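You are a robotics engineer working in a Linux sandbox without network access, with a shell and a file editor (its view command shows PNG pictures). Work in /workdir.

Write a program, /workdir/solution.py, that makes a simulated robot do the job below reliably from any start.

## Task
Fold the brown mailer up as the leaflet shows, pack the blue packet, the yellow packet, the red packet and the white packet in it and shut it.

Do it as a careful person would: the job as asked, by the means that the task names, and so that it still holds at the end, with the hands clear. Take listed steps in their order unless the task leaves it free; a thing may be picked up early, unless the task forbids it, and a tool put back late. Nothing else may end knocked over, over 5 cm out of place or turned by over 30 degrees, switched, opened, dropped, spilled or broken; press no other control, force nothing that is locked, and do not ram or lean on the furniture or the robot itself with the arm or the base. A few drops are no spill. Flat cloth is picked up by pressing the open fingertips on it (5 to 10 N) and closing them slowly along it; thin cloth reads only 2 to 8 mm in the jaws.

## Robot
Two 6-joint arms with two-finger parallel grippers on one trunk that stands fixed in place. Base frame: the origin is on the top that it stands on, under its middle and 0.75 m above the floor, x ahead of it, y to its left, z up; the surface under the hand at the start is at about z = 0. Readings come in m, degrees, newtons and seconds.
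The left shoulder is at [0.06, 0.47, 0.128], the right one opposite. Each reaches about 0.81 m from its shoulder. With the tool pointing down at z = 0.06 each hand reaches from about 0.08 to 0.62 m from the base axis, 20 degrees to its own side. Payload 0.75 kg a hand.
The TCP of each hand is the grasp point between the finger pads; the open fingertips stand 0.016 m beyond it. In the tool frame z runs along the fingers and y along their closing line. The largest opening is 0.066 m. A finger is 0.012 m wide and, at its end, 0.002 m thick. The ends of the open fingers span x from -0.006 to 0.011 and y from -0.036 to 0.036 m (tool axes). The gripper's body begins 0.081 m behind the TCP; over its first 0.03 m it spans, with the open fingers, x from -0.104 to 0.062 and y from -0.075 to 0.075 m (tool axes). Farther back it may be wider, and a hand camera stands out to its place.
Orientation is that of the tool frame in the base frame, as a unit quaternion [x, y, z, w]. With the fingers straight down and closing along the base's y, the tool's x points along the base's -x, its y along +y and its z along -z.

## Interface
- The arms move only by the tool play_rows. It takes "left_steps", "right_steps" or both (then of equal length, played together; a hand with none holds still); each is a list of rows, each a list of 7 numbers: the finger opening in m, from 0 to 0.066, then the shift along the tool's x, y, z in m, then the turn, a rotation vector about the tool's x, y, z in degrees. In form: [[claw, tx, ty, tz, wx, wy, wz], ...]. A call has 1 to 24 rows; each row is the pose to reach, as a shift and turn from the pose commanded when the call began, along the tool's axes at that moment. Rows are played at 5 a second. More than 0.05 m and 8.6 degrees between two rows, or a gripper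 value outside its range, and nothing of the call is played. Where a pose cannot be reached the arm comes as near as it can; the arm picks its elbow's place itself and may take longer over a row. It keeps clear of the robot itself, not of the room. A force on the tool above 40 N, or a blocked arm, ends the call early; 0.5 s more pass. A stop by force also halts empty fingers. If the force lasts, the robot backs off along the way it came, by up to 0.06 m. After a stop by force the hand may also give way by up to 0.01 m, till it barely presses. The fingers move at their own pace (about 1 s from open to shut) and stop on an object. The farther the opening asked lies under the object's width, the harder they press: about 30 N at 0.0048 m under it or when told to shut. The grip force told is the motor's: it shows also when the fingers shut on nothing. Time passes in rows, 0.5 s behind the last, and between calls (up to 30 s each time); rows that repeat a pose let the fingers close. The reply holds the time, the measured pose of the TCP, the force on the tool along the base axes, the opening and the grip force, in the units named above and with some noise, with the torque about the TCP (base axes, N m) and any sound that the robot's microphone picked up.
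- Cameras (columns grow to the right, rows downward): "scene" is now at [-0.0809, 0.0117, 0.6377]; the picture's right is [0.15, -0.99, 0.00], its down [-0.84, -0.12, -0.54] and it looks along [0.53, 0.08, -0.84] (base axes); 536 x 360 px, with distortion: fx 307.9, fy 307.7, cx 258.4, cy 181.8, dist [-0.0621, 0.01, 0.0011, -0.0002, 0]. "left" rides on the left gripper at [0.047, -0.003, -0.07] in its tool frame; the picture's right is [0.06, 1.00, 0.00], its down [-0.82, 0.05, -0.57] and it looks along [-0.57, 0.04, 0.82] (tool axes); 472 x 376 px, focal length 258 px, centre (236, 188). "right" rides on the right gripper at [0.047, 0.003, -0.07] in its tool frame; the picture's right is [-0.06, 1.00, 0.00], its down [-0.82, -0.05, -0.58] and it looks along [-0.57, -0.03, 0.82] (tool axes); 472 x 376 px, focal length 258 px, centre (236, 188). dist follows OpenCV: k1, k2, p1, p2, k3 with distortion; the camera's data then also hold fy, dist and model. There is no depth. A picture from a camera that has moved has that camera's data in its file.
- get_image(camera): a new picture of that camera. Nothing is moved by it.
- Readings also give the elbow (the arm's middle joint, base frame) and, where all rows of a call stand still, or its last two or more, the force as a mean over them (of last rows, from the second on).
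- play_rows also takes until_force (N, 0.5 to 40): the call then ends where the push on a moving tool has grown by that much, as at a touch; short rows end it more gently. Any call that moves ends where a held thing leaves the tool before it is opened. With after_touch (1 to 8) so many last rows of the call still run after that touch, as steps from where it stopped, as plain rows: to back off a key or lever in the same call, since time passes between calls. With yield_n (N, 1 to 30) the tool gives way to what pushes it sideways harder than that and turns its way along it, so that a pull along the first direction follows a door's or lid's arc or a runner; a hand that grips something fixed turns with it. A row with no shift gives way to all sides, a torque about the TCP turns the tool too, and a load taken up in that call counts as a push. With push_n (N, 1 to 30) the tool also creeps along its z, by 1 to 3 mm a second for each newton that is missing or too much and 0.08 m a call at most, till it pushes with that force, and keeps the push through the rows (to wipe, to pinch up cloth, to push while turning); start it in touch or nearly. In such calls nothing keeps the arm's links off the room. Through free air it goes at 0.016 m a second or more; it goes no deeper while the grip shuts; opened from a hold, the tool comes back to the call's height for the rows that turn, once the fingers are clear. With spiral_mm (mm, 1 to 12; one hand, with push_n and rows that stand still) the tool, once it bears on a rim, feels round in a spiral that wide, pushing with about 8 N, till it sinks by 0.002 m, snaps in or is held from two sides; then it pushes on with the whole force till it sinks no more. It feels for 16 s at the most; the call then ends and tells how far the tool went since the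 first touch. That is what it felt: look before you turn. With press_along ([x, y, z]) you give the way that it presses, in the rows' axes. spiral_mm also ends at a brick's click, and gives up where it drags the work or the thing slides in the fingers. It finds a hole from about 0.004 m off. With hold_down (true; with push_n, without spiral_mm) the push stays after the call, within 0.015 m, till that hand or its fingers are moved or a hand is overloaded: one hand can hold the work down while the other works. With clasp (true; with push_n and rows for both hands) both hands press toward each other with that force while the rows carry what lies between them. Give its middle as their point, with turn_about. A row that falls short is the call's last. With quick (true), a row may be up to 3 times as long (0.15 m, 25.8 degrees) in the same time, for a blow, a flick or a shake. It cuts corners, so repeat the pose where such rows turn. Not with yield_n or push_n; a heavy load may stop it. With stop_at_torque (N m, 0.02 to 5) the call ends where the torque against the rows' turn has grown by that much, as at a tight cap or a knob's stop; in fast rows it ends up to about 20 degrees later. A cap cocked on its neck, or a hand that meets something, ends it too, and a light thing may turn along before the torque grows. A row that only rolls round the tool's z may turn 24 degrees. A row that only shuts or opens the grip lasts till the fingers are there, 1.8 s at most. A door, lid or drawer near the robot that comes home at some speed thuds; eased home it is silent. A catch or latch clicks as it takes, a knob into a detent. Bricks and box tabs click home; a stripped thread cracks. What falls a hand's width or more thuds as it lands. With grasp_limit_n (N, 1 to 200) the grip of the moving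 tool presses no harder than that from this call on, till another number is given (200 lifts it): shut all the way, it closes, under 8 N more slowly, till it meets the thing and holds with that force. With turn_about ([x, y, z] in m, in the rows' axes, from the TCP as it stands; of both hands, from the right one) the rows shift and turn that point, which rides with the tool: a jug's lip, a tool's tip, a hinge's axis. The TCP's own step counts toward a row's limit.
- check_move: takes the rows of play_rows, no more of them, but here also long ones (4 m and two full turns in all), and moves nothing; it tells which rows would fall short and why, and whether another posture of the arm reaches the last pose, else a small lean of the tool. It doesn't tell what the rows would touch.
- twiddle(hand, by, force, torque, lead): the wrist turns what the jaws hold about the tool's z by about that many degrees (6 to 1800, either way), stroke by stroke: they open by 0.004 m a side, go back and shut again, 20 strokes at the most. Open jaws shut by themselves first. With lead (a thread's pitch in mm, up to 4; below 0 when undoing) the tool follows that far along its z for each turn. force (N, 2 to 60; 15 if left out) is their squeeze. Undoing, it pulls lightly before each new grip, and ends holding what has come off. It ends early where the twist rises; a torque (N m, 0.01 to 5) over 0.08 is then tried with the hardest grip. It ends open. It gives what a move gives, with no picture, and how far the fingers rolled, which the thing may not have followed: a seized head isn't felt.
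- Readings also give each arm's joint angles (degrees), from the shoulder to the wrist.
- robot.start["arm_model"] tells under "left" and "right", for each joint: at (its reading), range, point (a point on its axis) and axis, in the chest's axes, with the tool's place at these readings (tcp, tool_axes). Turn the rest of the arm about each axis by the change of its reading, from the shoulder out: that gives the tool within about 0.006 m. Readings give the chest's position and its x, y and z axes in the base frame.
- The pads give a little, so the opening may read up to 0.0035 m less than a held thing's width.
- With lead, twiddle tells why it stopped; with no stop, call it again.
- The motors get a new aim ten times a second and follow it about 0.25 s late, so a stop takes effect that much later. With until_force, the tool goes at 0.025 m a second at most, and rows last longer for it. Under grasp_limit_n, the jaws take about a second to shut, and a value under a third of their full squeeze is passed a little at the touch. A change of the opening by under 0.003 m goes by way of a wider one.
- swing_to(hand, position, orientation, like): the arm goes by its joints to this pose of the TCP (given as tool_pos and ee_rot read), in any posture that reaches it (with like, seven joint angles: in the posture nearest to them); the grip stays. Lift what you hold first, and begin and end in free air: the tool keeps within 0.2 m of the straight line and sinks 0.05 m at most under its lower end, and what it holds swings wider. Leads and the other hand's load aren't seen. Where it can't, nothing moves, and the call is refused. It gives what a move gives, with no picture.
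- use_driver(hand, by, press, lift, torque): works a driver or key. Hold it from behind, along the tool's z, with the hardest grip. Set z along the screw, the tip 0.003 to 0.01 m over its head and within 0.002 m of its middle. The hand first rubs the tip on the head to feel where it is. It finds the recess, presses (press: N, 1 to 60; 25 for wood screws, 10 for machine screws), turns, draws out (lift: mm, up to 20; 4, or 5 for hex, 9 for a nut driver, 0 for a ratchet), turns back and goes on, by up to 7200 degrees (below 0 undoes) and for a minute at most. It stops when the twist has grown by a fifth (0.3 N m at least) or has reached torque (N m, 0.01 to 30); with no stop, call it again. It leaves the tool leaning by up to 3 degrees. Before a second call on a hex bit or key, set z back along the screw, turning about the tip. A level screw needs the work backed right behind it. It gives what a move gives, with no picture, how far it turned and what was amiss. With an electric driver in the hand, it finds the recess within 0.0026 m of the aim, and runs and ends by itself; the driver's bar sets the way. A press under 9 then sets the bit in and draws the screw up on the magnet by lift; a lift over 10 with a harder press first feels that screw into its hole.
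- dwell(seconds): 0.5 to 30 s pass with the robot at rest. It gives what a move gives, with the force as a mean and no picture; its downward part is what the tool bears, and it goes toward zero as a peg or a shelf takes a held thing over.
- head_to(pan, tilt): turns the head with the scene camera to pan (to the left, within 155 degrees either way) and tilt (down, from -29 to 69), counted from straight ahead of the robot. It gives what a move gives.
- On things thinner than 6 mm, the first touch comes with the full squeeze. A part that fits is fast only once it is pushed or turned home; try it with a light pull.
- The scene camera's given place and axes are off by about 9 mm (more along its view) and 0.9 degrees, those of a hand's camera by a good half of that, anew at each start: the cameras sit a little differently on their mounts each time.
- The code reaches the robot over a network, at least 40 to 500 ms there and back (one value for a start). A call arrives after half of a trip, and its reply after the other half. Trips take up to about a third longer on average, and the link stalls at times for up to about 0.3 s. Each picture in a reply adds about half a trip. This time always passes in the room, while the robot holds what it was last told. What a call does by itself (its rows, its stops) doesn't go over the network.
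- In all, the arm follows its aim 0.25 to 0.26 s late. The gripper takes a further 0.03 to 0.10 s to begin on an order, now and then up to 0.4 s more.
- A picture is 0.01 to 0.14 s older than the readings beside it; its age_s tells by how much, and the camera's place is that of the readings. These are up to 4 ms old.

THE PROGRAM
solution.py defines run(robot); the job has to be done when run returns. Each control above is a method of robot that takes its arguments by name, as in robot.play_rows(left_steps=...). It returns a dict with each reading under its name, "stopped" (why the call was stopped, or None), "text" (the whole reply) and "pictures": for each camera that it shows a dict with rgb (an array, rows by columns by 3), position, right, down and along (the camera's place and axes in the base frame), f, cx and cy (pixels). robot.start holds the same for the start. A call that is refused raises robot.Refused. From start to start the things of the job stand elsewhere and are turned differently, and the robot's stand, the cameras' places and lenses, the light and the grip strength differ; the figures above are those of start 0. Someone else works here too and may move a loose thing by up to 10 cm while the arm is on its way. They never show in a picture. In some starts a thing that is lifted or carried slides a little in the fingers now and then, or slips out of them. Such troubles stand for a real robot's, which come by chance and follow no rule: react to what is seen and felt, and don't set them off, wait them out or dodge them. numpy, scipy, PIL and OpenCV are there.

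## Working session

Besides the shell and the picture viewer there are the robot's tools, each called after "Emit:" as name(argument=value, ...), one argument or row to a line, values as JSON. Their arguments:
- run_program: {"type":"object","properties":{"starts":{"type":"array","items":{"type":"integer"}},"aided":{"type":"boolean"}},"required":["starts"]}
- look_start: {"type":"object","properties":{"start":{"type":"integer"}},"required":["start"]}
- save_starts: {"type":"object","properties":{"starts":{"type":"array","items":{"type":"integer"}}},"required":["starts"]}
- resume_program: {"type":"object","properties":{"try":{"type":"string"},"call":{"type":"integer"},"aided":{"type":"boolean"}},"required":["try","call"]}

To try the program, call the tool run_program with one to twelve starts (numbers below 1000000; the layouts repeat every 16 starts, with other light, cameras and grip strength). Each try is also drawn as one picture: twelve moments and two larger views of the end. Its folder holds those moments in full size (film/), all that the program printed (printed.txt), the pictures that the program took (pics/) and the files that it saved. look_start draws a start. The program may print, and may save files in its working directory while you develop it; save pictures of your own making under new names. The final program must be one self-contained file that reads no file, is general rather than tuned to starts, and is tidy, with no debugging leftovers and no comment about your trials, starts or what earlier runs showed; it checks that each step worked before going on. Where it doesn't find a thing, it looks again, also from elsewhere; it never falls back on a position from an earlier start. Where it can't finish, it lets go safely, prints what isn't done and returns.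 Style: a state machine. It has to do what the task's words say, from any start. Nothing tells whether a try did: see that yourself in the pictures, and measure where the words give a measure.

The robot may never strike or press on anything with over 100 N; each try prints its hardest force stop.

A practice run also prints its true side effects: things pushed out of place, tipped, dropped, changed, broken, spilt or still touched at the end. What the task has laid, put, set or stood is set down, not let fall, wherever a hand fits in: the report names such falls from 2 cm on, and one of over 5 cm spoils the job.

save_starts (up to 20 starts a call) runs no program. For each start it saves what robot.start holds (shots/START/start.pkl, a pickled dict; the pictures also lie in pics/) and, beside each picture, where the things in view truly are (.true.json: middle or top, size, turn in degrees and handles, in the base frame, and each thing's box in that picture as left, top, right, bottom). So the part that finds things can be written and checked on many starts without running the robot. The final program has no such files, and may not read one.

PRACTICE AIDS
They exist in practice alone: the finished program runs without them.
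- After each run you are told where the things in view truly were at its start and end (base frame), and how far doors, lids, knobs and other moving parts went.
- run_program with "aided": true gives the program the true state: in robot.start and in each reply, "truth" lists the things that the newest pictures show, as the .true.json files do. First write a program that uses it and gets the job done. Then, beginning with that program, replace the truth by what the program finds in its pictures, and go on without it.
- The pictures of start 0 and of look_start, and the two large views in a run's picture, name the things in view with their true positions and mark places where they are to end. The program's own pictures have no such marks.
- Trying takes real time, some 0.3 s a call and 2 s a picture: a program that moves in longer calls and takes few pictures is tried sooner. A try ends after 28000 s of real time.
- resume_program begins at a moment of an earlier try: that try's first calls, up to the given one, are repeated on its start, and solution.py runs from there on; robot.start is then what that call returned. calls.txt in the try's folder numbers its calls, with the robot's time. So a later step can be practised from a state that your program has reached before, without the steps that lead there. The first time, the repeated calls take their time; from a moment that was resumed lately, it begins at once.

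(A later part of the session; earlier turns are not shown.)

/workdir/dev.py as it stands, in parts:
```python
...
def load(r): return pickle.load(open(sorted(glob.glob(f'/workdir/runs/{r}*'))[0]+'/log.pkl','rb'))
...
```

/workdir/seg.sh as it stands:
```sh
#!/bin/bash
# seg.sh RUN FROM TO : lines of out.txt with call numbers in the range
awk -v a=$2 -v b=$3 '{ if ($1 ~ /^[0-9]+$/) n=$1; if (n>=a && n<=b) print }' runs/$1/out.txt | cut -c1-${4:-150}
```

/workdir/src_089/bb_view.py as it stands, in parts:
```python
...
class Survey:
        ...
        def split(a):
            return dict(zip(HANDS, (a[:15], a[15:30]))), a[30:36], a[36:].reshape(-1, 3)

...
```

```bash
cd /workdir; grep STATE runs/089_start20/out.txt | cut -c1-200; n=$(grep 'STATE fold_left_wing' runs/089_start20/out.txt | cut -d' ' -f1); ./seg.sh 089_start20 $n 700 170
```

```text
0 STATE find_things call 0 M233,370,2/-91/0
33 STATE spread_blank call 33 M233,370,2/-91/0
113 STATE clear_work_area call 113 M128,198,2/-70/0
145 STATE raise_back_wall call 145 M128,198,2/-70/0
180 STATE raise_front_wall call 180 M121,195,2/-67/0 bw=71 lbe=1
218 STATE fold_ears call 218 M260,124,2/-82/0 bw=69 lbe=1
267 STATE roll_right_wall call 267 M244,83,2/-90/0
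321 STATE roll_left_wall call 321 M254,86,2/-89/0 rwt=89
360 STATE pack call 360 M241,82,2/-91/0 row=90 rwt=88
442 STATE fold_left_wing call 442 M240,81,2/-91/0 row=90 rwt=88
457 STATE fold_tuck_flap call 457 M240,82,2/-92/0 llw=90 row=90 rwt=87
473 STATE fold_right_wing call 473 M242,82,2/-92/0 bw=85 llw=90 rbe=90 rwt=86
488 STATE shut_lid call 488 M243,84,2/-92/0 llw=90 lwt=90 rlw=90 rwt=86
512 STATE shut_lid2 call 512 M252,87,2/-97/0 llw=90 lwt=89 rlw=90 rwt=85
535 STATE shut_lid3 call 535 M262,87,2/-104/0 llw=90 lwt=89 rlw=90 rwt=85
442 STATE fold_left_wing call 442 M240,81,2/-91/0 row=90 rwt=88
443 LOOK recheck q213 236,81,-91 err -3.5,0.1,-0.2 liw=95(88)
444  .travel<__init__ r e-0,1,2 F-3,-13,-2 w36.4 bw=85 fw=85 rbe=90 rfe=90 riw=92
445  .__init__<hold_side r e1,-0,-0 F-0,1,7 w8.6 M240,82,2/-91/0 riw=93
446 LOOK bring q155 236,82,-91 err -3.6,0.3,-0.5 liw=95(88)
447  .travel<fold_wing l e-1,-1,-2 F2,0,2 w14.3 lbe=90
448  .fold_wing l e2,1,-0 F12,1,-5 w53.0 M233,84,4/-88/1 llw=34 lwt=91 row=90
449  .fold_wing l e3,0,-2 F-8,8,2 w41.9 M236,83,2/-89/0 llw=130
450  .fold_wing l e3,3,-1 F-9,7,4 w7.0 M240,82,3/-92/1 l=-3 llw=172
451  .fold_wing l e-3,1,-2 F10,-1,-4 w48.1 M240,82,2/-92/0 llw=90
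452  .retire l e-1,1,-1 F9,-1,-4 w48.1 
453  .travel<retire l e1,1,-1 F-8,2,-6 w48.1 l=-2
454  .withdraw<release r e1,1,0 F0,1,-7 w40.3 row=90 rwt=87
455  .retire r e-0,3,1 F2,11,-1 w40.3 
456  .travel<retire r e0,-0,1 F1,2,-6 w40.3 
457 LOOK fold_wing q208 236,81,-91 err -3.3,-0.3,0.4 liw=95(88)
457 STATE fold_tuck_flap call 457 M240,82,2/-92/0 llw=90 row=90 rwt=87
458 LOOK recheck q211 236,81,-91 err -3.3,-0.2,0.4 liw=95(88)
459  .travel<__init__ r e-2,0,1 F-3,-12,-1 w35.6 bw=86 fw=85 l=-2 rbe=90 rfe=90 riw=93
460  .__init__<hold_side r e-0,-0,-1 F-1,-3,3 w8.3 riw=94
461 LOOK bring q151 236,82,-91 err -3.2,1.0,0.2 liw=95(88)
462  .travel<crease_flap l e2,-0,-1 F-7,1,-8 w48.1 
463  .travel<crease_flap l e1,1,-1 F-8,5,-6 w49.9 
464  .crease_flap l e-0,2,-1 F-1,2,4 w1.8 tf=-1
465  .crease_flap l e-3,-1,2 F-3,7,9 w1.8 M242,82,2/-92/0 tf=116
466  .crease_flap l e-0,-1,1 F-0,-2,0 w1.8 tf=58
467  .withdraw<crease_flap l e0,-1,1 F5,-9,2 w29.9 
468  .retire l e2,3,3 F4,-4,4 w29.9 
469  .travel<retire l e0,0,-0 F-7,2,-7 w29.9 
470  .withdraw<release r e2,0,0 F1,1,-6 w40.3 rwt=86
471  .retire r e-1,1,1 F2,13,-0 w40.3 
472  .travel<retire r e0,0,-0 F0,0,-6 w40.3 
473 LOOK fold_tuck_flap q178 238,81,-91 err -3.8,-0.4,0.1 tf=48(58) liw=95(88)
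473 STATE fold_right_wing call 473 M242,82,2/-92/0 bw=85 llw=90 rbe=90 rwt=86
474 LOOK recheck q177 238,81,-91 err -3.8,-0.3,0.1 tf=48(58) liw=95(88)
475  .travel<__init__ l e-0,0,1 F-2,8,-0 w35.6 fw=85 lbe=90 lfe=90 liw=88 low=90 lwt=91 tf=58
476  .__init__<hold_side l e-0,1,1 F-1,-1,6 w8.6 M241,83,2/-92/0 liw=89 riw=94
477 LOOK bring q143 237,82,-92 err -3.4,-0.7,-0.2 tf=48(58)
478  .travel<fold_wing r e-1,1,-3 F-8,-4,1 w14.3 
479  .fold_wing r e-1,-2,-1 F-1,-8,-1 w53.0 M236,81,4/-95/1 bw=86 low=90 rlw=37
480  .fold_wing r e2,-1,-1 F-6,-9,2 w41.9 M240,83,2/-93/0 bw=85 rlw=123
481  .fold_wing r e3,-3,-1 F-8,-11,4 w7.0 M243,84,2/-92/0 l=-3 rlw=172
482  .fold_wing r e-2,2,-0 F7,7,-5 w48.4 rlw=90
483  .retire r e0,2,1 F8,7,-5 w48.4 
484  .travel<retire r e0,1,1 F-5,-6,-5 w48.4 l=-1
485  .withdraw<release l e1,0,-1 F1,-0,-6 w40.6 low=90 lwt=90
486  .retire l e-0,1,-1 F4,-7,-1 w40.6 
487  .travel<retire l e-1,-1,0 F-8,0,-6 w40.6 
488 LOOK fold_wing q166 239,83,-91 err -3.5,-0.5,0.3
488 STATE shut_lid call 488 M243,84,2/-92/0 llw=90 lwt=90 rlw=90 rwt=86
489 LOOK shut_lid q167 239,83,-91 err -3.5,-0.5,0.4
490  .travel<back_up r e-0,-1,-1 F-8,-6,0 w0.0 bw=85 fw=85 rbe=90 rfe=90 riw=94 row=90
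491  .back_up r e-3,-0,1 F-8,-9,2 w0.0 tf=58
492  .back_up r e-1,1,2 F13,11,-5 w0.0 
493 LOOK shut_lid q175 239,83,-91 err -3.6,-0.6,0.3
494  .travel<tuck_flap l e-1,-1,-1 F-7,2,-7 w40.6 
495  .travel<tuck_flap l e-1,-0,-1 F-8,9,-6 w44.5 
496  .tuck_flap l e1,-1,1 F9,-11,4 w44.5 
497  .tuck_flap l e2,-1,0 F8,-9,6 w44.2 l=7 tf=73
498  .tuck_flap l e0,-1,3 F5,-10,7 w44.2 bw=91 l=14 tf=84
499  .tuck_flap l e1,-0,4 F3,-10,7 w44.2 l=30 tf=88
500  .tuck_flap l e1,-1,2 F-2,-0,10 w44.5 l=43 tf=99
501  .tuck_flap l e3,1,-0 F-4,-1,8 w44.7 M250,85,2/-94/0 l=55 tf=95
502  .tuck_flap l e1,1,1 F-1,-1,8 w44.5 M251,84,2/-94/0 l=64 tf=94
503  .tuck_flap l e2,0,-0 F-2,-2,7 w44.5 M253,84,2/-95/0 fw=89 l=74 tf=87
504  .press_lid l e2,1,-2 F-1,9,-1 w66.0 M254,85,2/-95/0 l=80 lfe=90 tf=59
505  .press_lid l e3,0,6 F-2,7,20 w66.0 M253,84,2/-95/0 l=87 tf=27
506  .press_lid l e1,0,-2 F1,-2,-7 w66.0 l=58 tf=46
507  .shut_lid r e2,-2,-0 F9,8,-4 w0.0 M253,84,2/-96/0
508  .retire r e4,-0,-0 F10,7,-5 w0.0 
509  .travel<retire r e-1,2,1 F2,1,-6 w0.0 l=57 liw=90 low=90
510  .travel<view_side l e-3,-2,0 F-6,3,-6 w66.0 M252,87,2/-97/0 lbe=90
511 INSPECT l=49(57) tf=47(46)
512  .travel<lid_is_shut l e-0,1,-1 F-8,1,-6 w66.0 
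shut lid: the lid does not stay shut
512 STATE shut_lid2 call 512 M252,87,2/-97/0 llw=90 lwt=89 rlw=90 rwt=85
513  .travel<view_side l e-0,-0,-0 F-2,2,1 w66.0 bw=91 fw=89 lbe=90 lfe=90 liw=90 low=90
514 INSPECT l=49(57) tf=47(46)
515  .travel<lid_is_shut l e2,-0,1 F-7,1,-5 w66.0 
516 LOOK shut_lid q300 248,86,-97 err -3.2,-0.5,-0.6 l=50(57)
517  .travel<back_up r e-2,-2,-1 F-8,-5,1 w0.0 l=50 rbe=90 rfe=90 riw=95 row=90
518  .back_up r e-2,-0,-3 F-7,-8,2 w0.0 
519  .back_up r e-1,-0,-1 F10,10,-5 w0.0 
520 LOOK shut_lid q284 248,86,-97 err -3.2,-0.5,-0.6
521  .travel<tuck_flap l e2,-0,2 F-7,2,-8 w66.0 
522  .travel<tuck_flap l e-1,-1,3 F-1,7,-1 w44.2 tf=47
523  .tuck_flap l e-2,-2,1 F-0,-1,4 w44.2 
524  .tuck_flap l e-0,-1,-1 F-4,0,7 w44.5 M262,87,2/-101/0 l=57 tf=85
525  .tuck_flap l e2,0,-1 F-2,-0,6 w44.5 M263,87,2/-103/0 l=66
526  .tuck_flap l e3,0,-2 F-1,-1,5 w44.5 l=78 tf=80
527  .press_lid l e1,1,-1 F-3,8,-0 w66.0 l=80 tf=59
528  .press_lid l e2,0,6 F-5,11,20 w65.8 M263,87,2/-104/0 l=88 tf=24
529  .press_lid l e-1,1,1 F0,-2,-7 w65.8 M262,87,2/-104/0 l=57 tf=45
530  .shut_lid r e-0,1,1 F9,8,-4 w0.0 M261,87,2/-104/0 tf=46
531  .retire r e0,3,1 F9,6,-4 w0.0 
532  .travel<retire r e0,1,1 F1,-1,-5 w0.0 l=55
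533  .travel<view_side l e-1,-1,1 F-7,3,-6 w65.8 M262,87,2/-104/0
534 INSPECT l=51(55) tf=46(46)
535  .travel<lid_is_shut l e1,0,0 F8,-2,6 w65.8 
shut lid: the lid does not stay shut
535 STATE shut_lid3 call 535 M262,87,2/-104/0 llw=90 lwt=89 rlw=90 rwt=85
536  .travel<view_side l e1,-1,1 F-7,4,-6 w65.8 bw=91 fw=89 lbe=90 lfe=90 liw=90 low=90
537 INSPECT l=51(55) tf=46(46)
538  .travel<lid_is_shut l e1,-0,-0 F9,-2,6 w65.8 
539 LOOK shut_lid q275 258,86,-104 err -4.0,-0.6,-0.3 l=52(55)
540  .travel<back_up r e1,1,-1 F-8,-5,1 w0.0 l=52 rbe=90 rfe=90 riw=95 row=90
541  .back_up r e-2,-2,-2 F-7,-7,3 w0.0 
542  .back_up r e-1,-1,2 F10,9,-6 w0.0 tf=47
543 LOOK shut_lid q280 257,86,-104 err -4.0,-0.8,-0.3
544  .travel<tuck_flap l e1,1,-1 F-6,2,-7 w65.8 
545  .travel<tuck_flap l e-0,-0,-1 F-2,9,-4 w44.5 
546  .tuck_flap l e1,-1,-0 F-0,-3,5 w44.5 
547  .tuck_flap l e5,2,-1 F-2,0,6 w44.7 M274,84,2/-110/0 l=60 tf=82
548  .tuck_flap l e5,2,-1 F-2,-0,5 w44.5 M275,85,2/-110/0 l=68 tf=79
549  .tuck_flap l e5,2,0 F1,-1,6 w44.5 M275,84,2/-110/0 l=79 tf=72
550  .press_lid l e1,0,-1 F-4,6,-2 w66.0 M274,85,2/-111/0 l=81 tf=58
551  .press_lid l e2,-1,6 F-4,11,19 w65.8 M274,84,2/-111/0 l=87 tf=28
552  .press_lid l e2,-2,3 F0,-0,-8 w66.0 M273,85,2/-111/0 l=56 tf=45
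553  .shut_lid r e-0,0,0 F8,7,-5 w0.0 M272,84,2/-111/0 tf=46
554  .retire r e0,0,0 F8,6,-4 w0.0 
555  .travel<retire r e-0,-0,0 F1,0,-6 w0.0 l=54
556  .travel<view_side l e-0,2,0 F-8,3,-5 w66.0 
557 INSPECT l=52(54) tf=45(46)
558  .travel<lid_is_shut l e3,-1,1 F9,-2,4 w66.0 
shut lid: the lid does not stay shut
Not done: "shut lid" and the steps after it. Packed: yellow, red, white, blue.
END M272,84,2/-111/0 llw=90 lwt=89 rlw=90 rwt=85 b -44,-22,0 y 42,34,0 r -37,32,180 w 38,-22,0
```

```bash
cd /workdir; cat src/d_fold.py
```

```text
# ---------------------------------------------------------------- holding the mailer

SLOT, WALL_CREASE, EAR_CREASE, SIDE_CREASE, EAR = 101.8, 66.5, 104.7, 108.0, 62.8


class Grip:
    """A hand that holds the mailer; hold is its pose in the mailer's frame."""

    def __init__(self, rig, side, box, hold):
        self.rig, self.arm, self.side, self.box, self.hold = rig, hand_at(rig, side), side, box, hold

    def settle(self, box):
        """Notes where the mailer has come to lie in the hand."""
        self.hold, self.box = inv(box) @ self.box @ self.hold, box

    def bear(self, force):
        self.rig.move(self.arm, *map(self.lift, (7, 4, 2, 1)), Step(self.lift(0), None, -Z * force), speed=40)


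class SlotGrip(Grip):
    """The left hand pinches the flat floor between two of its slots, which the fingertips' corners sink into."""

    def __init__(self, rig, box, side):
        arm, hold = rig.left, rot(Z, 90 - 90 * side) @ frame((SLOT, 0, CARD)) @ lean(0, 30) @ frame(-X * 8.4)
        hover(rig, arm, box @ hold, 62, 70)
        height = feel_down(rig, arm, box @ hold)
        aim = frame((arm.goal[:3, 3] - arm.tip) * (1, 1, 0) + Z * height) @ box
        vigour = np.interp(arm.q[4], (10, 25), (0.5, 1))  # a straight wrist makes the force read high
        for u in (0, -2, 2, -4, 4, -6, 6):
            def fingers(shift, gap, z=0):
                return Step(aim @ frame((u + shift * vigour, 0, z)) @ hold, gap, (z == 0) * -7 * vigour * Z)

            rig.move(arm, raised(arm.goal, 4), fingers(0, 62, 5), WAIT, WAIT, fingers(0, 62, 1), fingers(0, 62),
                     fingers(2.5, 55), fingers(-2.5, 48), *[fingers(0, 38)] * 3, speed=30)
            if 40 < arm.width < 47:
                super().__init__(rig, -1, box, frame((u, 0, height)) @ hold)
                return
        raise Trouble('the fingertips missed the slots')

    def slide(self, goal):
        self.rig.move(self.arm, *[raised(blend(self.box, goal, t) @ self.hold, 2) for t in np.linspace(0, 1, 9)], speed=80, twist=3)
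        self.box = goal

    def lift(self, height):
        return raised(self.box @ self.hold, height)

    def release(self):
        self.rig.move(self.arm, self.lift(0), Step(None, 54), WAIT, WAIT, self.lift(40))


class PanelGrip(Grip):
    """A hand grips a standing panel; edge is how far the card reaches out on that hand's side."""

    def __init__(self, rig, side, box, hold, edge, gap, level, thickness):
        super().__init__(rig, side, box, hold)
        self.edge = side * edge * X
        travel(rig, self.arm, backed(box @ hold, 70), gap, level)
        rig.move(self.arm, box @ hold, Step(None, 0), WAIT, WAIT)
        require(0.3 * thickness < self.arm.width < thickness + 4, f'the {self.arm.hand} hand missed the card')

    def lift(self, height):
        """Tips the mailer over the edge on this hand's side, so that the other side rises."""
        return self.box @ frame(self.edge, Y * self.side * height / 6) @ frame(-self.edge) @ self.hold

    def carry(self, goal):
        self.rig.move(self.arm, raised(self.box @ self.hold, 12), raised(goal @ self.hold, 12), goal @ self.hold, speed=90, twist=3)
        self.box = goal

    def release(self):
        withdraw(self.rig, self.arm, 65, 40)
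        retire(self.rig, self.box, self.side)


def hold_flap(rig, box, hinge):
    return PanelGrip(rig, -1, box, hinge @ rot(X, -90) @ tool(-1, (35, 0, 163), 180, 35, 180), 240, OPEN, 280, CARD)


def hold_side(rig, box, side):
    return PanelGrip(rig, side, box, tool(side, (EAR_CREASE, -18 + 10 * side, 34), 90, 15, -90), 110, 36, 110, 3 * CARD)


def hold_floor(rig, box, side, u=55, v=-6):
    press(rig, hand_at(rig, side), box @ tool(side, (u, v, CARD), 180, 25, -90), 110)


def leave_floor(rig, box, side):
    withdraw(rig, hand_at(rig, side), 130)
    retire(rig, box, side)


# ---------------------------------------------------------------- the front and back walls

def crease_moment(angle, length):
    """N mm that a fresh crease puts up against being folded that far."""
    return 0.0167 * length * (min(angle, 15.5 + 0.447 * angle) + 9.7)


def wall_frame(end, angle):
    return frame((0, end * WALL_CREASE, CARD / 2), Z * (90 - 90 * end)) @ rot(X, angle)


def ear_grip(box, end, angle, reach=12, load=1.0, down=0):
    """Holding the right ear of a wall that stands at the angle, from the right and above."""
    skew = np.interp(angle, (0, 45, 90, 145), (0, 27, 33 - 5 * end, 25))
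    bend = np.interp(angle, (0, 45, 90, 145), (55 - 5 * end, 38 - 7 * end, 0, -37))
    back, lever = np.array([end * cos(bend) * cos(skew), sin(skew), sin(bend) * cos(skew)]), 38
    across = unit(np.cross(back, Y))
    turn = np.eye(4)
    turn[:3, :3] = np.column_stack([np.cross(back, across), across, -back])
    wall = box @ wall_frame(end, angle)
    return Step(wall @ grip((end * EAR_CREASE, lever, 0) + reach * unit(back * (1, 0, 1)), turn), None,
                wall[:3, 2] * load * crease_moment(angle, 208) / lever - down * (wall[:3, 1] if angle > 90 else Z))


def get_under_ear(rig, lifter, end, height):
    """Slips one right finger under a wall's right ear while the other hand lifts the blank a little."""
    def scoop(reach):
        return lifter.box @ grip((EAR_CREASE + reach, end * (WALL_CREASE + 34), 4 + height / 8),
                                 lean(180, 35 + 5 * end, 90 * end), -end * OPEN / 2)

    hover(rig, rig.right, scoop(EAR + 10), OPEN, 60)
    rig.play({lifter.arm: [lifter.lift(height)], rig.right: [scoop(EAR + 10)]}, speed=30)
    rig.move(rig.right, scoop(EAR - 14))


def reach_ear(rig, box, end, angle):
    """Comes up to the right ear of a wall that stands off the table already."""
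    travel(rig, rig.right, ear_grip(box, end, angle, 100).pose, 26, 100)


def grasp_ear(rig, box, end, angle=0, reach=40):
    rig.move(rig.right, ear_grip(box, end, angle, reach).pose, Step(None, 14), ear_grip(box, end, angle).pose,
             Step(None, 0), WAIT, WAIT, speed=60)
    require(0.8 < rig.right.width < 6, 'the right hand missed the ear')


def roll_wall(rig, box, end, start, stop, **effort):
    angles = np.linspace(start, stop, int(abs(stop - start) / 12) + 2)
    rig.move(rig.right, *[ear_grip(box, end, a, **effort) for a in angles], twist=5)


def let_ear_go(rig, box, end):
    roll_wall(rig, box, end, 140, 76, load=0)
    withdraw(rig, rig.right, 75, 24)
    retire(rig, box, 1)


# ---------------------------------------------------------------- the ears and side walls

# Ear angle; the fingertips' distance from the ear's crease and from the floor; azimuth, tilt and housing.
EAR_SWEEP = {1: np.array([(-34, 48, 26, 186, 56, 204), (10, 48, 16, 186, 56, 198), (60, 45, 16, 183, 54, 200),
                          (100, 43, 19, 160, 24, 239), (170, 43, 18, 102, 23, 241)]),
             -1: np.array([(-38, 48, 28, 182, 47, 180), (10, 48, 17, 194, 47, 180), (60, 45, 17, 196, 47, 180),
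                           (100, 44, 18, 199, 33, 180), (170, 44, 16, 200, 26, 180)])}


def fold_ear(rig, box, side, end, wall):
    """Sweeps the ear almost flat against its wall with the shut fingers; it springs back to square."""
    def stylus(angle):
        radius, height, *turn = (np.interp(angle, EAR_SWEEP[end][:, 0], values) for values in EAR_SWEEP[end].T[1:])
        reach = (EAR_CREASE, height, 0) + at(rot(Y, -angle), (radius, 0, -6))
        return box @ tool(side, at(wall_frame(1, wall), reach) * (1, end, 1), *turn)

    arm = hand_at(rig, side)
    start = stylus(EAR_SWEEP[end][0, 0])
    travel(rig, arm, backed(start, 90) if end > 0 else raised(start, 75), SHUT, 100)
    rig.move(arm, start, *[stylus(a) for a in np.linspace(0, 174, 12)])
    rig.move(arm, *[stylus(a) for a in (150, 125, 100, 85)], raised(stylus(80), 80))


def view_side(rig, box, side, height):
    """A picture of one side of the mailer from close by."""
    arm = hand_at(rig, side)
    travel(rig, arm, box @ tool(side, (160 + height / 3, 10, height), 195, 15, 195), OPEN, 100)
    return rig.look(arm.hand)


def side_scoop(box, side, u, z, tilt):
    return box @ tool(side, (u, -4, z), 180, tilt, 90, -OPEN / 2)


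def get_under_side(rig, lifter, side):
    arm = hand_at(rig, side)
    outside, under = (side_scoop(lifter.box, side, u, 8, 38) for u in (252, 222))
    hover(rig, arm, outside, OPEN, 110)
    rig.play({lifter.arm: [lifter.lift(27)], arm: [outside]}, speed=30)
    rig.move(arm, under)


def raise_side(rig, box, side):
    """Lifts the whole side past upright with the finger that is under it; it sinks back half way."""
    def stylus(angle):
        u, _, z = at(frame((SIDE_CREASE, 0, CARD / 2), -Y * angle), (114, 0, -8))
        return side_scoop(box, side, u, z, 38 - angle / 11)

    arm = hand_at(rig, side)
    rig.move(arm, *[stylus(a) for a in np.linspace(12, 98, 8)])
    rig.move(arm, *[stylus(a) for a in (80, 60, 38)], side_scoop(box, side, 225, 100, 25))
    travel(rig, arm, REST[arm.hand])


def ear_rods(box, end, wall, height=0, force=0, roll=0):
    """The left fingers laid across the top of one left ear, or of both (end 0), while the walls stand at that angle.
    A roll brings more of the force onto the back ear."""
    _, v, z = at(wall_frame(1, wall), (0, 53, 50))
    middle = 2 + (end * v if end else np.interp(wall, (72, 86), (2, 0)))
    pose = box @ tool(-1, (EAR_CREASE + 2, middle, z + height), 180, 62, 180) @ frame((-11, 0, 16), -Z * roll)
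    return Step(pose, SHUT if end else min(2 * v - 6, OPEN), -Z * force)


def press_ears(rig, box):
    """Pushes the left ears down, which draws the front and back walls upright, and keeps them so."""
    hover(rig, rig.left, ear_rods(box, -1, 65, 5).pose, SHUT, 100)
    for end in (-1, 1):
        rig.move(rig.left, *[ear_rods(box, end, *p) for p in ((65, 10), (65, 0), (75, 0), (85, 0), (78, 15))], speed=70)
    rig.move(rig.left, ear_rods(box, 0, 72, 12), WAIT, WAIT, *[ear_rods(box, 0, a, 0, 9) for a in (72, 72, 72, 76, 80, 84)], speed=40)


def square_ears(rig, box):
    """Nudges the left ears back in, so that they do not stand over the outer wall."""
    outside, inside = (box @ tool(-1, (u, 0, 28), 180, 30, 180) for u in (150, 97))
    hover(rig, rig.left, outside, 40, 110)
    rig.move(rig.left, outside, inside, WAIT, outside)


# The tip of the inner finger, the hand's tilt and its opening. The pinch rises to lift the tabs over the floor.
HOOK = [(215, 65, 22, SHUT), (200, 65, 22, SHUT), (165, 97, 22, 20), (115, 105, 22, 40), (90, 86, 25, 40), (85, 71, 25, 35)]
CUP = [(150, 85, 25, OPEN), (110, 78, 25, OPEN), (90, 76, 25, 48), (85, 71, 25, 35)]  # for a side that is partly rolled already
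CURL = [(85, 60, 20, 35), (87, 50, 10, 31), (86, 38, 0, 31), (84, 12, 0, 31)]
PINCH = [(94, 9, 0, 21), (100, 11, 0, 9), (103, 15, 0, 3), (103, 19, 0, 3)]


def astride_side(box, side, u, z, tilt, gap, force=0):
    return Step(box @ tool(side, (u, -4, z), 180, tilt, -90, -gap / 2), gap, -Z * force)


def curl_side(rig, box, side, curled):
    """Stands the outer wall up and rolls the inner one over the ears."""
    arm = hand_at(rig, side)
    path = [astride_side(box, side, *p) for p in (CUP if curled else HOOK)]
    travel(rig, arm, backed(path[0].pose, 50), path[0].gap, 110)
    rig.move(arm, *path, speed=80, twist=4)


def pinch_side(rig, box, side):
    """Pinches the inner wall against the outer one, then strokes it down with a light grip, so that its tabs go into the slots."""
    def fingers(z, gap, force=0):
        return astride_side(box, side, EAR_CREASE - gap / 2, z, 0, gap, force)

    arm = hand_at(rig, side)
    rig.move(arm, *[astride_side(box, side, *p) for p in CURL], speed=40, twist=4)
    for _ in range(5):
        if arm.width > 10:
            rig.move(arm, *[astride_side(box, side, *p) for p in PINCH], WAIT, speed=25, twist=4)
    require(arm.width <= 10, 'the inner wall does not close')
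    rig.move(arm, fingers(15, 3), *[fingers(15, 3, 18)] * 2, speed=25)
    rig.move(arm, *[fingers(15, 3, 18)] * 4, *[fingers(13, 3, 18)] * 4, speed=5, squeeze=12)
    rig.move(arm, fingers(12, 3), fingers(12, 9), fingers(12, 15), fingers(14, 26), fingers(90, 36), squeeze=12)


def seat_side(rig, box, side):
    """Presses the inner edge of the rolled wall's top, so that its tabs sink fully into the floor."""
    arm = hand_at(rig, side)
    for u in (102, 99):
        pose = box @ tool(side, (u, -15, 66), 180, 0, 180)
        hover(rig, arm, pose, 24, 80)
        rig.move(arm, pose, *[Step(pose, None, -20 * Z)] * 3, raised(pose, 20), speed=40)
```

```bash
cd /workdir; for s in 14 15 17 19 22 23 24 25 26 29 43; do echo "== $s"; n=$(grep 'STATE shut_lid' runs/089_start$s/out.txt | cut -d' ' -f1); ./seg.sh 089_start$s $n 900 130 | grep -E "LOOK shut| .tuck_flap| .press_lid" | tail -n +2 | sed -e 's/^[0-9]* *//' -e 's/.tuck_flap l//' -e 's/.press_lid l/P/' -e 's/ w[0-9.]*//' | tr '\n' '|'; echo; done; ls runs/089_start20 runs/089_start20/film
```

```text
== 14
LOOK shut_lid q212 239,81,-91 err -1.5,4.3,1.7| e-2,-2,1 F8,-10,3 l=-0| e-1,-1,0 F6,-8,5 l=6 tf=76| e1,-1,3 F5,-9,6 bw=91 l=14 tf=87| e1,0,3 F2,-8,6 l=27 tf=93| e1,0,0 F-2,-2,7 l=41 lwt=88 tf=102| e3,-1,1 F-2,-1,8 M244,77,2/-93/0 l=48 tf=106| e2,-0,0 F-0,-0,5 M244,77,1/-93/0 l=58| e3,0,-0 F-1,-1,6 M245,77,2/-93/0 l=71 tf=103|P e3,-1,1 F-0,6,1 M246,77,2/-94/0 l=78 lfe=90 tf=96|P e2,0,-0 F-2,3,8 l=91 tf=89|P e-1,-4,2 F1,-1,-7 |
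== 15
LOOK shut_lid q193 237,82,-89 err -2.9,3.1,0.1| e1,-3,1 F8,-10,5 | e-1,-1,1 F7,-8,4 l=8 tf=72| e2,-1,2 F5,-9,6 bw=91 l=14 tf=86| e3,-1,4 F2,-8,6 l=29 tf=92| e1,-1,2 F-3,1,8 l=42 lwt=88 tf=100| e1,-1,-0 F-3,0,8 M244,79,2/-91/0 l=54| e2,-1,-0 F-2,-1,7 M245,79,2/-91/0 l=63| e3,1,0 F-1,0,8 M246,79,2/-92/0 l=72 tf=98|P e4,-1,-1 F-0,8,2 M246,79,2/-92/1 l=79 lfe=90 tf=96|P e2,-0,-1 F-1,1,10 M245,79,2/-93/0 l=91 tf=89|P e0,-2,-0 F1,-2,-6 |
== 17
LOOK shut_lid q208 236,87,-89 err -0.6,-2.0,-1.0| e-1,-1,2 F7,-9,5 | e-2,0,-1 F6,-8,5 l=8 tf=74| e0,1,1 F5,-9,7 bw=91 l=16 tf=86| e0,0,2 F2,-8,7 l=30 tf=90| e-1,-0,1 F-3,-2,7 l=43 tf=96| e2,1,-1 F-2,-0,6 M243,90,2/-92/0 l=53| e1,1,1 F-0,-2,5 l=63| e3,0,1 F0,-2,7 l=72 tf=98|P e4,-0,-0 F-1,6,3 l=79 lfe=90 tf=96|P e1,1,-1 F-3,9,10 l=91 tf=89|P e-0,-1,0 F0,-2,-7 |
== 19
LOOK shut_lid q203 234,87,-89 err -3.3,-2.0,0.1| e0,1,2 F8,-8,4 | e-1,2,1 F6,-8,6 l=8 tf=72| e2,2,2 F5,-8,7 bw=91 l=14 tf=87| e2,2,3 F2,-9,6 l=29 tf=91| e2,1,1 F-2,-0,9 l=42 tf=101| e1,1,0 F-2,-1,8 M240,88,2/-90/0 l=53 tf=102| e1,0,-1 F-1,-2,6 M244,88,2/-91/0 l=62 tf=99| e3,1,-0 F-1,-1,7 l=72 lfe=90 tf=98|P e5,-0,1 F-0,3,6 M244,89,2/-91/0 l=78 tf=97|P e2,2,-1 F-1,-0,9 l=91 tf=89|P e0,-0,-0 F1,-0,-7 |
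== 22
LOOK shut_lid q192 223,82,-89 err -1.7,4.3,-0.5| e1,0,3 F8,-11,4 | e-1,1,0 F7,-10,6 l=7 tf=76| e1,1,2 F4,-11,6 bw=90 l=14 tf=88| e2,1,3 F2,-10,6 l=28 tf=93| e1,1,1 F-1,-1,10 l=41 lwt=88 tf=99| e1,1,1 F-2,-1,9 M228,78,2/-90/0 l=53 tf=101| e2,1,1 F-1,-1,6 M232,78,2/-91/0 l=62 tf=98| e3,1,1 F-1,-1,6 l=72|P e4,1,2 F-0,8,3 l=78 lfe=90 tf=96|P e1,2,-0 F-0,1,8 l=91 tf=89|P e-0,1,1 F1,-1,-7 |
== 23
LOOK shut_lid q180 239,89,-91 err -8.7,-0.9,0.8| e-1,0,1 F8,-10,4 | e-1,1,0 F7,-8,5 l=7 tf=75| e1,2,1 F4,-8,6 bw=90 l=14 tf=89| e3,1,2 F3,-6,6 l=28 tf=95| e1,1,0 F-2,3,9 l=42 tf=102| e2,1,0 F-1,-2,8 M253,90,2/-93/0 l=51 tf=99| e2,1,1 F-1,-2,5 M254,90,2/-93/0 l=61 tf=100| e4,2,0 F-1,-1,7 M255,90,2/-94/0 l=72 tf=98|P e3,-1,1 F0,7,1 M255,91,3/-94/1 l=79 lfe=90 tf=96|P e2,1,-1 F-0,5,5 M255,91,2/-94/0 l=91 tf=89|P e-1,0,2 F-0,-2,-6 |
== 24
LOOK shut_lid q223 238,86,-90 err -2.1,2.2,0.5| e-0,0,1 F10,-10,4 l=-0| e-0,2,-0 F7,-7,6 l=7 tf=75| e3,2,2 F5,-8,7 bw=90 l=15 tf=88| e2,2,3 F2,-8,7 bw=91 l=29 tf=93| e1,2,1 F-2,1,10 l=42 tf=102| e2,1,1 F-2,-0,7 M248,83,2/-92/0 l=50 tf=98| e2,2,-1 F-2,-2,6 l=61 tf=100| e3,2,0 F-1,-1,5 M248,83,2/-93/0 l=72 lfe=90 tf=98|P e2,1,1 F-2,8,1 M248,83,2/-93/1 l=78 tf=96|P e1,2,-1 F-0,5,7 M248,83,2/-93/0 l=91 tf=89|P e-2,0,-0 F0,-1,-7 |
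== 25
LOOK shut_lid q188 227,83,-93 err -2.1,2.0,0.1| e1,-1,1 F7,-10,5 | e-2,-0,1 F6,-9,6 l=6 tf=77| e2,-0,2 F5,-10,6 l=16 tf=89| e1,1,2 F0,-6,4 l=27 tf=94| e1,1,-0 F-2,-1,9 l=40 tf=103| e1,1,1 F-4,-1,8 l=52 tf=107| e1,1,-0 F-2,-1,6 M231,81,2/-95/0 l=58| e3,1,0 F1,0,6 M232,81,2/-96/0 l=72 lfe=90 tf=103|P e3,-0,0 F-0,9,-0 M233,81,2/-97/0 l=79 tf=96|P e1,1,-1 F-1,5,11 l=91 tf=89|P e-0,1,-0 F0,-1,-8 |
== 26
LOOK shut_lid q195 241,85,-91 err 3.3,-0.2,0.1| e1,1,2 F8,-9,4 | e-0,2,1 F6,-7,6 l=7 tf=75| e3,2,2 F4,-8,6 bw=90 l=14 tf=88| e4,2,3 F2,-7,6 l=27 tf=95| e4,2,0 F-2,2,9 l=40 tf=107| e3,0,0 F-2,-1,7 M241,85,2/-92/0 l=52 tf=104| e2,-0,0 F-2,-2,5 M242,85,1/-93/0 l=62 tf=103| e4,1,0 F-1,-1,7 M244,85,2/-94/0 l=72 lfe=90 tf=98|P e6,1,-0 F-1,6,2 M244,85,4/-94/2 l=79 tf=96|P e3,1,-1 F-1,1,11 M243,85,2/-95/0 l=91 tf=89|P e0,0,-1 F0,-1,-6 |
== 29
LOOK shut_lid q210 227,79,-92 err -0.4,-0.8,0.0| e-0,-0,3 F8,-11,4 | e0,0,1 F6,-9,6 l=5 tf=77| e4,0,3 F5,-9,6 l=15 tf=87| e3,0,4 F2,-10,6 l=26 tf=94| e3,-1,2 F-1,1,8 l=38 tf=104| e2,-2,2 F-2,-0,8 l=49 lwt=88 tf=108| e2,-2,3 F-2,-2,6 M229,80,2/-93/0 l=56 tf=109| e3,-2,3 F-2,-2,5 M230,80,1/-94/0 l=69 tf=107|P e5,-2,2 F0,6,3 M230,80,2/-94/0 l=77 lfe=90 tf=97|P e2,0,-1 F0,-2,5 l=91 tf=89|P e-0,-0,1 F1,-1,-7 |
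== 43
LOOK shut_lid q180 239,88,-90 err 2.5,1.2,0.8 tf=50(58)| e1,1,3 F9,-10,4 | e-0,1,1 F6,-7,5 l=7 tf=76| e3,1,2 F5,-8,7 bw=90 l=14 tf=89| e4,1,4 F2,-8,8 l=26 tf=94| e2,1,2 F-2,-0,9 l=40 tf=102| e1,1,1 F-3,-1,7 M242,86,2/-92/0 l=51 tf=100| e2,1,2 F-2,-1,6 l=61 tf=102| e3,1,1 F-0,-1,5 M243,86,1/-93/0 l=73 tf=98|P e4,0,1 F-1,6,3 M243,87,4/-93/2 l=78 lfe=90 tf=96|P e2,1,-1 F1,0,6 M243,86,2/-93/0 l=91 tf=89|P e-1,-0,2 F0,-2,-8 |
runs/089_start20:
calls.txt
clear_work_area.st
film
film.png
find_things.st
fold_ears.st
fold_left_wing.st
fold_right_wing.st
fold_tuck_flap.st
log.pkl
out.txt
pack.st
pics
printed.txt
raise_back_wall.st
raise_front_wall.st
roll_left_wall.st
roll_right_wall.st
shut_lid.st
shut_lid2.st
shut_lid3.st
solution.py
spread_blank.st

runs/089_start20/film:
00_0s.png
01_150s.png
02_465s.png
03_638s.png
04_839s.png
05_933s.png
06_1094s.png
07_1173s.png
08_1259s.png
09_1309s.png
10_1378s.png
11_1456s.png
```

```bash
cd /workdir; cat dev.py | head -60; cat > rb.py <<'E'
import pickle,sys,re,numpy as np
for run in sys.argv[1:]:
    log=pickle.load(open(f'runs/{run}/log.pkl','rb'))
    L=[l for l in open(f'runs/{run}/out.txt') if re.match(r'\d+ +\.(tuck_flap|press_lid)',l)]
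    c=[int(l.split()[0]) for l in L]
    p0=np.array(log[c[0]][2]['right_tool_pos'])
    print(run,' '.join('%.0f,%.0f,%.0f'%tuple(1000*(np.array(log[k][2]['right_tool_pos'])-p0)) for k in c))
E
python3 rb.py 089_start{20,14,15,23,29}; python3 - <<'E'
import pickle
log=pickle.load(open('/workdir/runs/089_start20/log.pkl','rb'))
for t in log[500][2]['truth']: print({k:v for k,v in t.items() if k!='box'} if 'now' not in t else t['name'])
E
```

```text
import glob,pickle
exec(''.join(open(f).read() for f in sorted(glob.glob('/workdir/src/[a-x]*.py'))))
np.set_printoptions(suppress=True,precision=1,linewidth=200)
def load(r): return pickle.load(open(sorted(glob.glob(f'/workdir/runs/{r}*'))[0]+'/log.pkl','rb'))
def shot(i): return pickle.load(open(f'/workdir/shots/{i}/start.pkl','rb'))
class Fake:
    def __init__(s,start): s.start=start
class U(pickle.Unpickler):
    def persistent_load(s,i): return None if i=='r' else globals()[i]
def state(p): return U(open(f'/workdir/runs/{p}.st','rb')).load()[0]
def xyz(T): return np.r_[T[:2,3],heading(T[:3,0])]
def views(run,job,first=0):
    o={}; rig=job.rig; G={(v.arm.hand if v.arm else 'scene'):CARD_COLOUR/np.median(sample(v.picture['rgb'],m.pixels-6*m.normals),0) for v,_,m in job.survey.sightings}
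    for k,(n,kw,r) in enumerate(load(run)):
        if 'left_tool_pos' in r: rig.take(r)
        if n=='get_image' and k>=first:
            c=kw['camera']; p=dict(r['pictures'][c],name=c,gain=G[c]); o[k]=View(p,camera_frame(p)@frame(rig.head_error[:3],rig.head_error[3:])) if c=='scene' else View(p,rig.arms[c].camera); o[k].truth=r.get('truth',[]); o[k].name=c
    return o
def truth_upto(run,k):
    g={}; s=open('/workdir/src/y_dev.py').read(); exec(s[s.index('def true_angles'):s.index('def angles')]+s[s.index('def short'):s.index('def xyz')],globals())
    return {a:b for n,kw,r in load(run)[:k+1] for a,b in true_angles(r).items()}
def draw(v,box,angles,names=None,scale=1):
    im=cv2.resize(np.uint8(v.rgb),None,fx=scale,fy=scale); F=panel_frames(box,angles)
    for n,p in PANELS.items():
        if names is None or n in names: cv2.polylines(im,[np.int32((v.project(at(F[n],[(x,y,1.5) for x,y in p.outline]))+.5)*scale)],True,(255,0,0),1)
    return im
def shot_view(i,c='scene'):
    p=dict(shot(i)['pictures'][c],name=c,gain=np.ones(3)); v=View(p,camera_frame(p)); m=match_outline(v,find_blank(v))
    p['gain']=CARD_COLOUR/np.median(sample(p['rgb'],m.pixels-6*m.normals),0); return View(p,camera_frame(p))
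089_start20 0,0,0 0,0,0 0,0,0 0,0,1 0,0,1 0,0,1 0,0,1 1,-1,2 1,-1,2 1,-0,2 1,-0,2 -2,-6,-2 2,-8,-2 2,-8,-2 2,-8,-2 1,-7,-1 1,-7,-1 -0,-7,-1 -2,-15,1 4,-18,1 4,-18,1 4,-18,1 2,-17,2 2,-17,2 1,-16,2
089_start14 0,0,0 -0,0,0 -0,0,0 -0,0,0 -0,0,1 -0,0,1 -0,0,1 -0,0,1 -1,0,2 -1,0,2 -1,0,2
089_start15 0,0,0 0,0,0 -0,0,0 -0,0,1 -0,0,1 -0,0,1 -0,0,1 0,0,2 0,0,2 0,0,2 0,0,2
089_start23 0,0,0 0,0,0 -0,0,1 -0,-0,1 -0,-0,1 -0,0,1 -0,0,1 0,0,2 -0,-0,2 -0,0,3 -0,0,3
089_start29 0,0,0 0,0,0 0,0,0 0,0,0 0,0,1 0,0,1 0,0,1 0,0,1 1,0,2 1,0,2 1,0,2
{'name': 'brown mailer', 'centre': [0.243, 0.084, 0.002], 'size': [0.216, 0.133, 0.003], 'yaw': -92.0, 'tilt': 0, 'foot_top_z': [0.0, 0.003]}
{'name': 'blue packet', 'centre': [0.224, 0.125, 0.011], 'size': [0.065, 0.042, 0.016], 'yaw': -92.0, 'tilt': 0, 'foot_top_z': [0.003, 0.019]}
{'name': 'brown mailer inside', 'top': [0.247, 0.084, 0.003], 'size': [0.172, 0.106], 'yaw': -92.0}
{'name': 'yellow packet', 'centre': [0.275, 0.04, 0.011], 'size': [0.065, 0.042, 0.016], 'yaw': -92.0, 'tilt': 0, 'foot_top_z': [0.003, 0.019]}
{'name': 'red packet', 'centre': [0.277, 0.118, 0.011], 'size': [0.065, 0.042, 0.016], 'yaw': 88.0, 'tilt': 0, 'foot_top_z': [0.003, 0.019]}
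{'name': 'white packet', 'centre': [0.22, 0.045, 0.011], 'size': [0.065, 0.042, 0.016], 'yaw': -92.0, 'tilt': 0, 'foot_top_z': [0.003, 0.019]}
brown mailer tuck flap
brown mailer right back ear
brown mailer back wall
brown mailer lid
brown mailer right wall top
brown mailer right inner wall
brown mailer right lid wing
brown mailer right outer wall
brown mailer left lid wing
brown mailer left wall top
```

```bash
cd /workdir; cat dry.py | head -70; sed -n 120,195p src/bc_track.py
```

```text
# dry.py state [site_x] : run the job from that state against a fake rig; report joint ranges and clearances
import sys,inspect
exec(open('/workdir/opt.py').read())
SX=float(sys.argv[2]) if len(sys.argv)>2 else 235; FOOT=393
def pts(T,gap): return at(T,np.vstack(list(shape(gap).values())))
def fake_play(self, paths, speed=130, twist=6.0, **o):
    steps={a:a.subdivide(p,speed/5,twist) for a,p in paths.items()}; msg={}; sc=Scene(job.mailer.box,job.mailer.angles); names=[f.function for f in inspect.stack(0)[1:-1] if f.function!='move']
    free=names[0] in('travel','retire')
    for k in range(max(map(len,steps.values()))):
        for a,p in steps.items():
            st=p[min(k,len(p)-1)]; q0=a.goal_q.copy(); g0=a.goal; a.aim(st); a.q=a.goal_q.copy(); a.width=42 if st.gap in(38,30) else max(st.gap,3); a.force=np.array([0,0,30.]); P=pts(st.pose,st.gap); h=a.hand[0]+' '
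            if not a.reaches(st.pose): msg[h+'limit']=a.q.round().tolist()
            f=worst(a.hand,[g0,st.pose])
            if f>27: msg[h+'F']=max(f,msg.get(h+'F',0))
            for n,v in margin(a.hand,st.pose,st.gap,sc).items():
                if v<5 and (n[:4]=='body' or n[:6]=='finger' and free): msg[h+n]=min(round(v),msg.get(h+n,99))
            if np.abs(a.q-q0).max()>25: msg[h+'jump']=a.q.round().tolist()
            for n,v,lim in (('base',(np.hypot(*(P-SHOULDER[a.hand])[:,:2].T)-np.interp(P[:,2],(70,105,165,175),(126,85,85,0))).min(),8),('pole',np.hypot(*P[:,:2].T).min(),48),('leaflet',(FOOT+.364*P[:,2]-P[:,0]+1e3*(P[:,1]>180)+1e3*(P[:,2]>280)).min(),5),('low',min(at(st.pose,b)[:,2].min() for b in BODY.values()),12)):
                if v<lim: msg[h+n]=min(round(v),msg.get(h+n,99))
        d=cKDTree(pts(self.left.goal,self.left.gap)).query(pts(self.right.goal,self.right.gap))[0].min()
        if d<18: msg['hands']=min(round(d),msg.get('hands',99))
    self.heard='click'
    if msg: print('<'.join(names[:3]),msg)
Rig.play=fake_play
def fake_swing(self,a,p): a.aim(Step(p,a.gap,np.zeros(3))); a.q=a.goal_q.copy()
Rig.swing=fake_swing
def fake_look(m,expected=(),**k): m.angles.update(expected); return m.box
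Mailer.look=fake_look; Rig.look=lambda *a:None
class FR:
    start=shot(0); Refused=KeyError
    def __getattr__(s,n): return lambda **k:None
job=Job(FR()); job.mailer=Mailer(job.rig,SPREAD_PLACE); job.site=flat(SX,82,-90)
for a in job.rig.arms.values(): job.rig.swing(a,REST[a.hand])
def fake_pack():
    for s in SEATS: job.rig.swing(job.rig.left,grip((380,470,44),lean(0,0))); job.rig.left.gap=30; stow(job.rig,job.mailer.box,*s)
    return job.fold_left_wing
job.pack=fake_pack
st=getattr(job,sys.argv[1])
while st: print('==',st.__name__); st=st()
            drop = sample(self.warmth, line - n) - sample(self.warmth, line + n)
            drop *= (sample(self.tone, line - 2.5 * n) > .3) * (sample(self.tone, line + 3 * n) < -.5) * outline[:, None]
            detail = sample(self.detail, line)
            strength = drop / 3 + detail * (inner & (detail.min(1) > 0))[:, None]
            found = strength.max(1) > 4
            targets = line[np.arange(len(line)), strength.argmax(1)][found]
            weights = np.where(outline, 1, 0.4)[found]

            def errors(s):
                e = np.sum((self.view.project(placed(state_frames(s)[RIM_PANEL[found]], local[found])) - targets) * normals[found], 1)
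                return np.r_[weights * e / np.sqrt(1 + (e / reach * 3) ** 2), (s - prior) / spread]

            state = least_squares(errors, state, method='lm', max_nfev=4 * len(state), ftol=1e-3).x
        return state


LOCKED = {'front ear': 89.6, 'back ear': 89.6, 'outer': 89.6, 'top': 85, 'inner': 95}


class Mailer:
    """Where the mailer is and how far it is folded, kept up to date from scene pictures."""

    def __init__(self, rig, place):
        self.rig, self.box = rig, place
        self.angles, self.fixed = dict.fromkeys(CREASES, 0.0), set()

    @property
    def hinge(self):
        return lid_frame(self.angles['back'], self.angles['lid'])

    def lock(self, side):
        angles = {'front': 86, **{(part, side): angle for part, angle in LOCKED.items()}}
        self.angles.update(angles)
        self.fixed.update(angles)

    @property
    def state(self):
        return np.r_[self.box[:2, 3], heading(self.box[:3, 0]), list(self.angles.values())]

    def sight(self, view):
        return Sight(view, [name for name in self.fixed if kind(name) in ('front ear', 'back ear', 'inner')])

    def inspect(self, view, expected):
        """Measures some creases in a hand camera's picture, where the scene camera cannot tell them."""
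        self.angles.update(expected)
        sight, state = self.sight(view), self.state
        for _ in range(2):
            state = sight.search_place(state, 8, (0,))
            for name in expected:
                state = sight.search_angle(state, name, np.arange(-10, 112, 3))
        state = sight.refine(state, np.r_[3, 3, 1, [0.1 if name in self.fixed else 4 for name in CREASES]])
        self.angles.update({name: state[3 + CREASES.index(name)] for name in expected})

    def look(self, expected=()):
        """Measures the mailer anew. Creases with an expected angle have been worked on and may be anywhere."""
        self.angles.update(expected)
        sight, before = self.sight(self.rig.look('scene')), self.state
        leans = (0,) if self.fixed or self.angles['back'] < 8 else (-12, -8, -4, 0, 4, 8)
        found = []
        for state, handicap in ((before, 0), (sight.search_place(before, 60, (0,)), 12)):
            for _ in range(2):
                state = sight.search_place(state, 8, leans)
                for name in expected:
                    state = sight.search_angle(state, name, np.arange(-20, 112, 3 if name == 'back' else 6))
            spread = [0.1 if name in self.fixed else 4 if abs(a) > 8 or name in expected else 0.4 for name, a in zip(CREASES, state[3:])]
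            state = sight.refine(state, np.r_[30, 30, 10, spread])
            found.append((sight.score(state)[0] - handicap, state))
        score, state = max(found, key=lambda entry: entry[0])
        self.quality = score
        if score < 70:
            raise Trouble('the mailer cannot be made out')
        self.box, self.angles = flat(*state[:3]), dict(zip(CREASES, state[3:]))
        return self.box

    def recheck(self, *names):
        return self.look({name: self.angles[name] for name in names})
```

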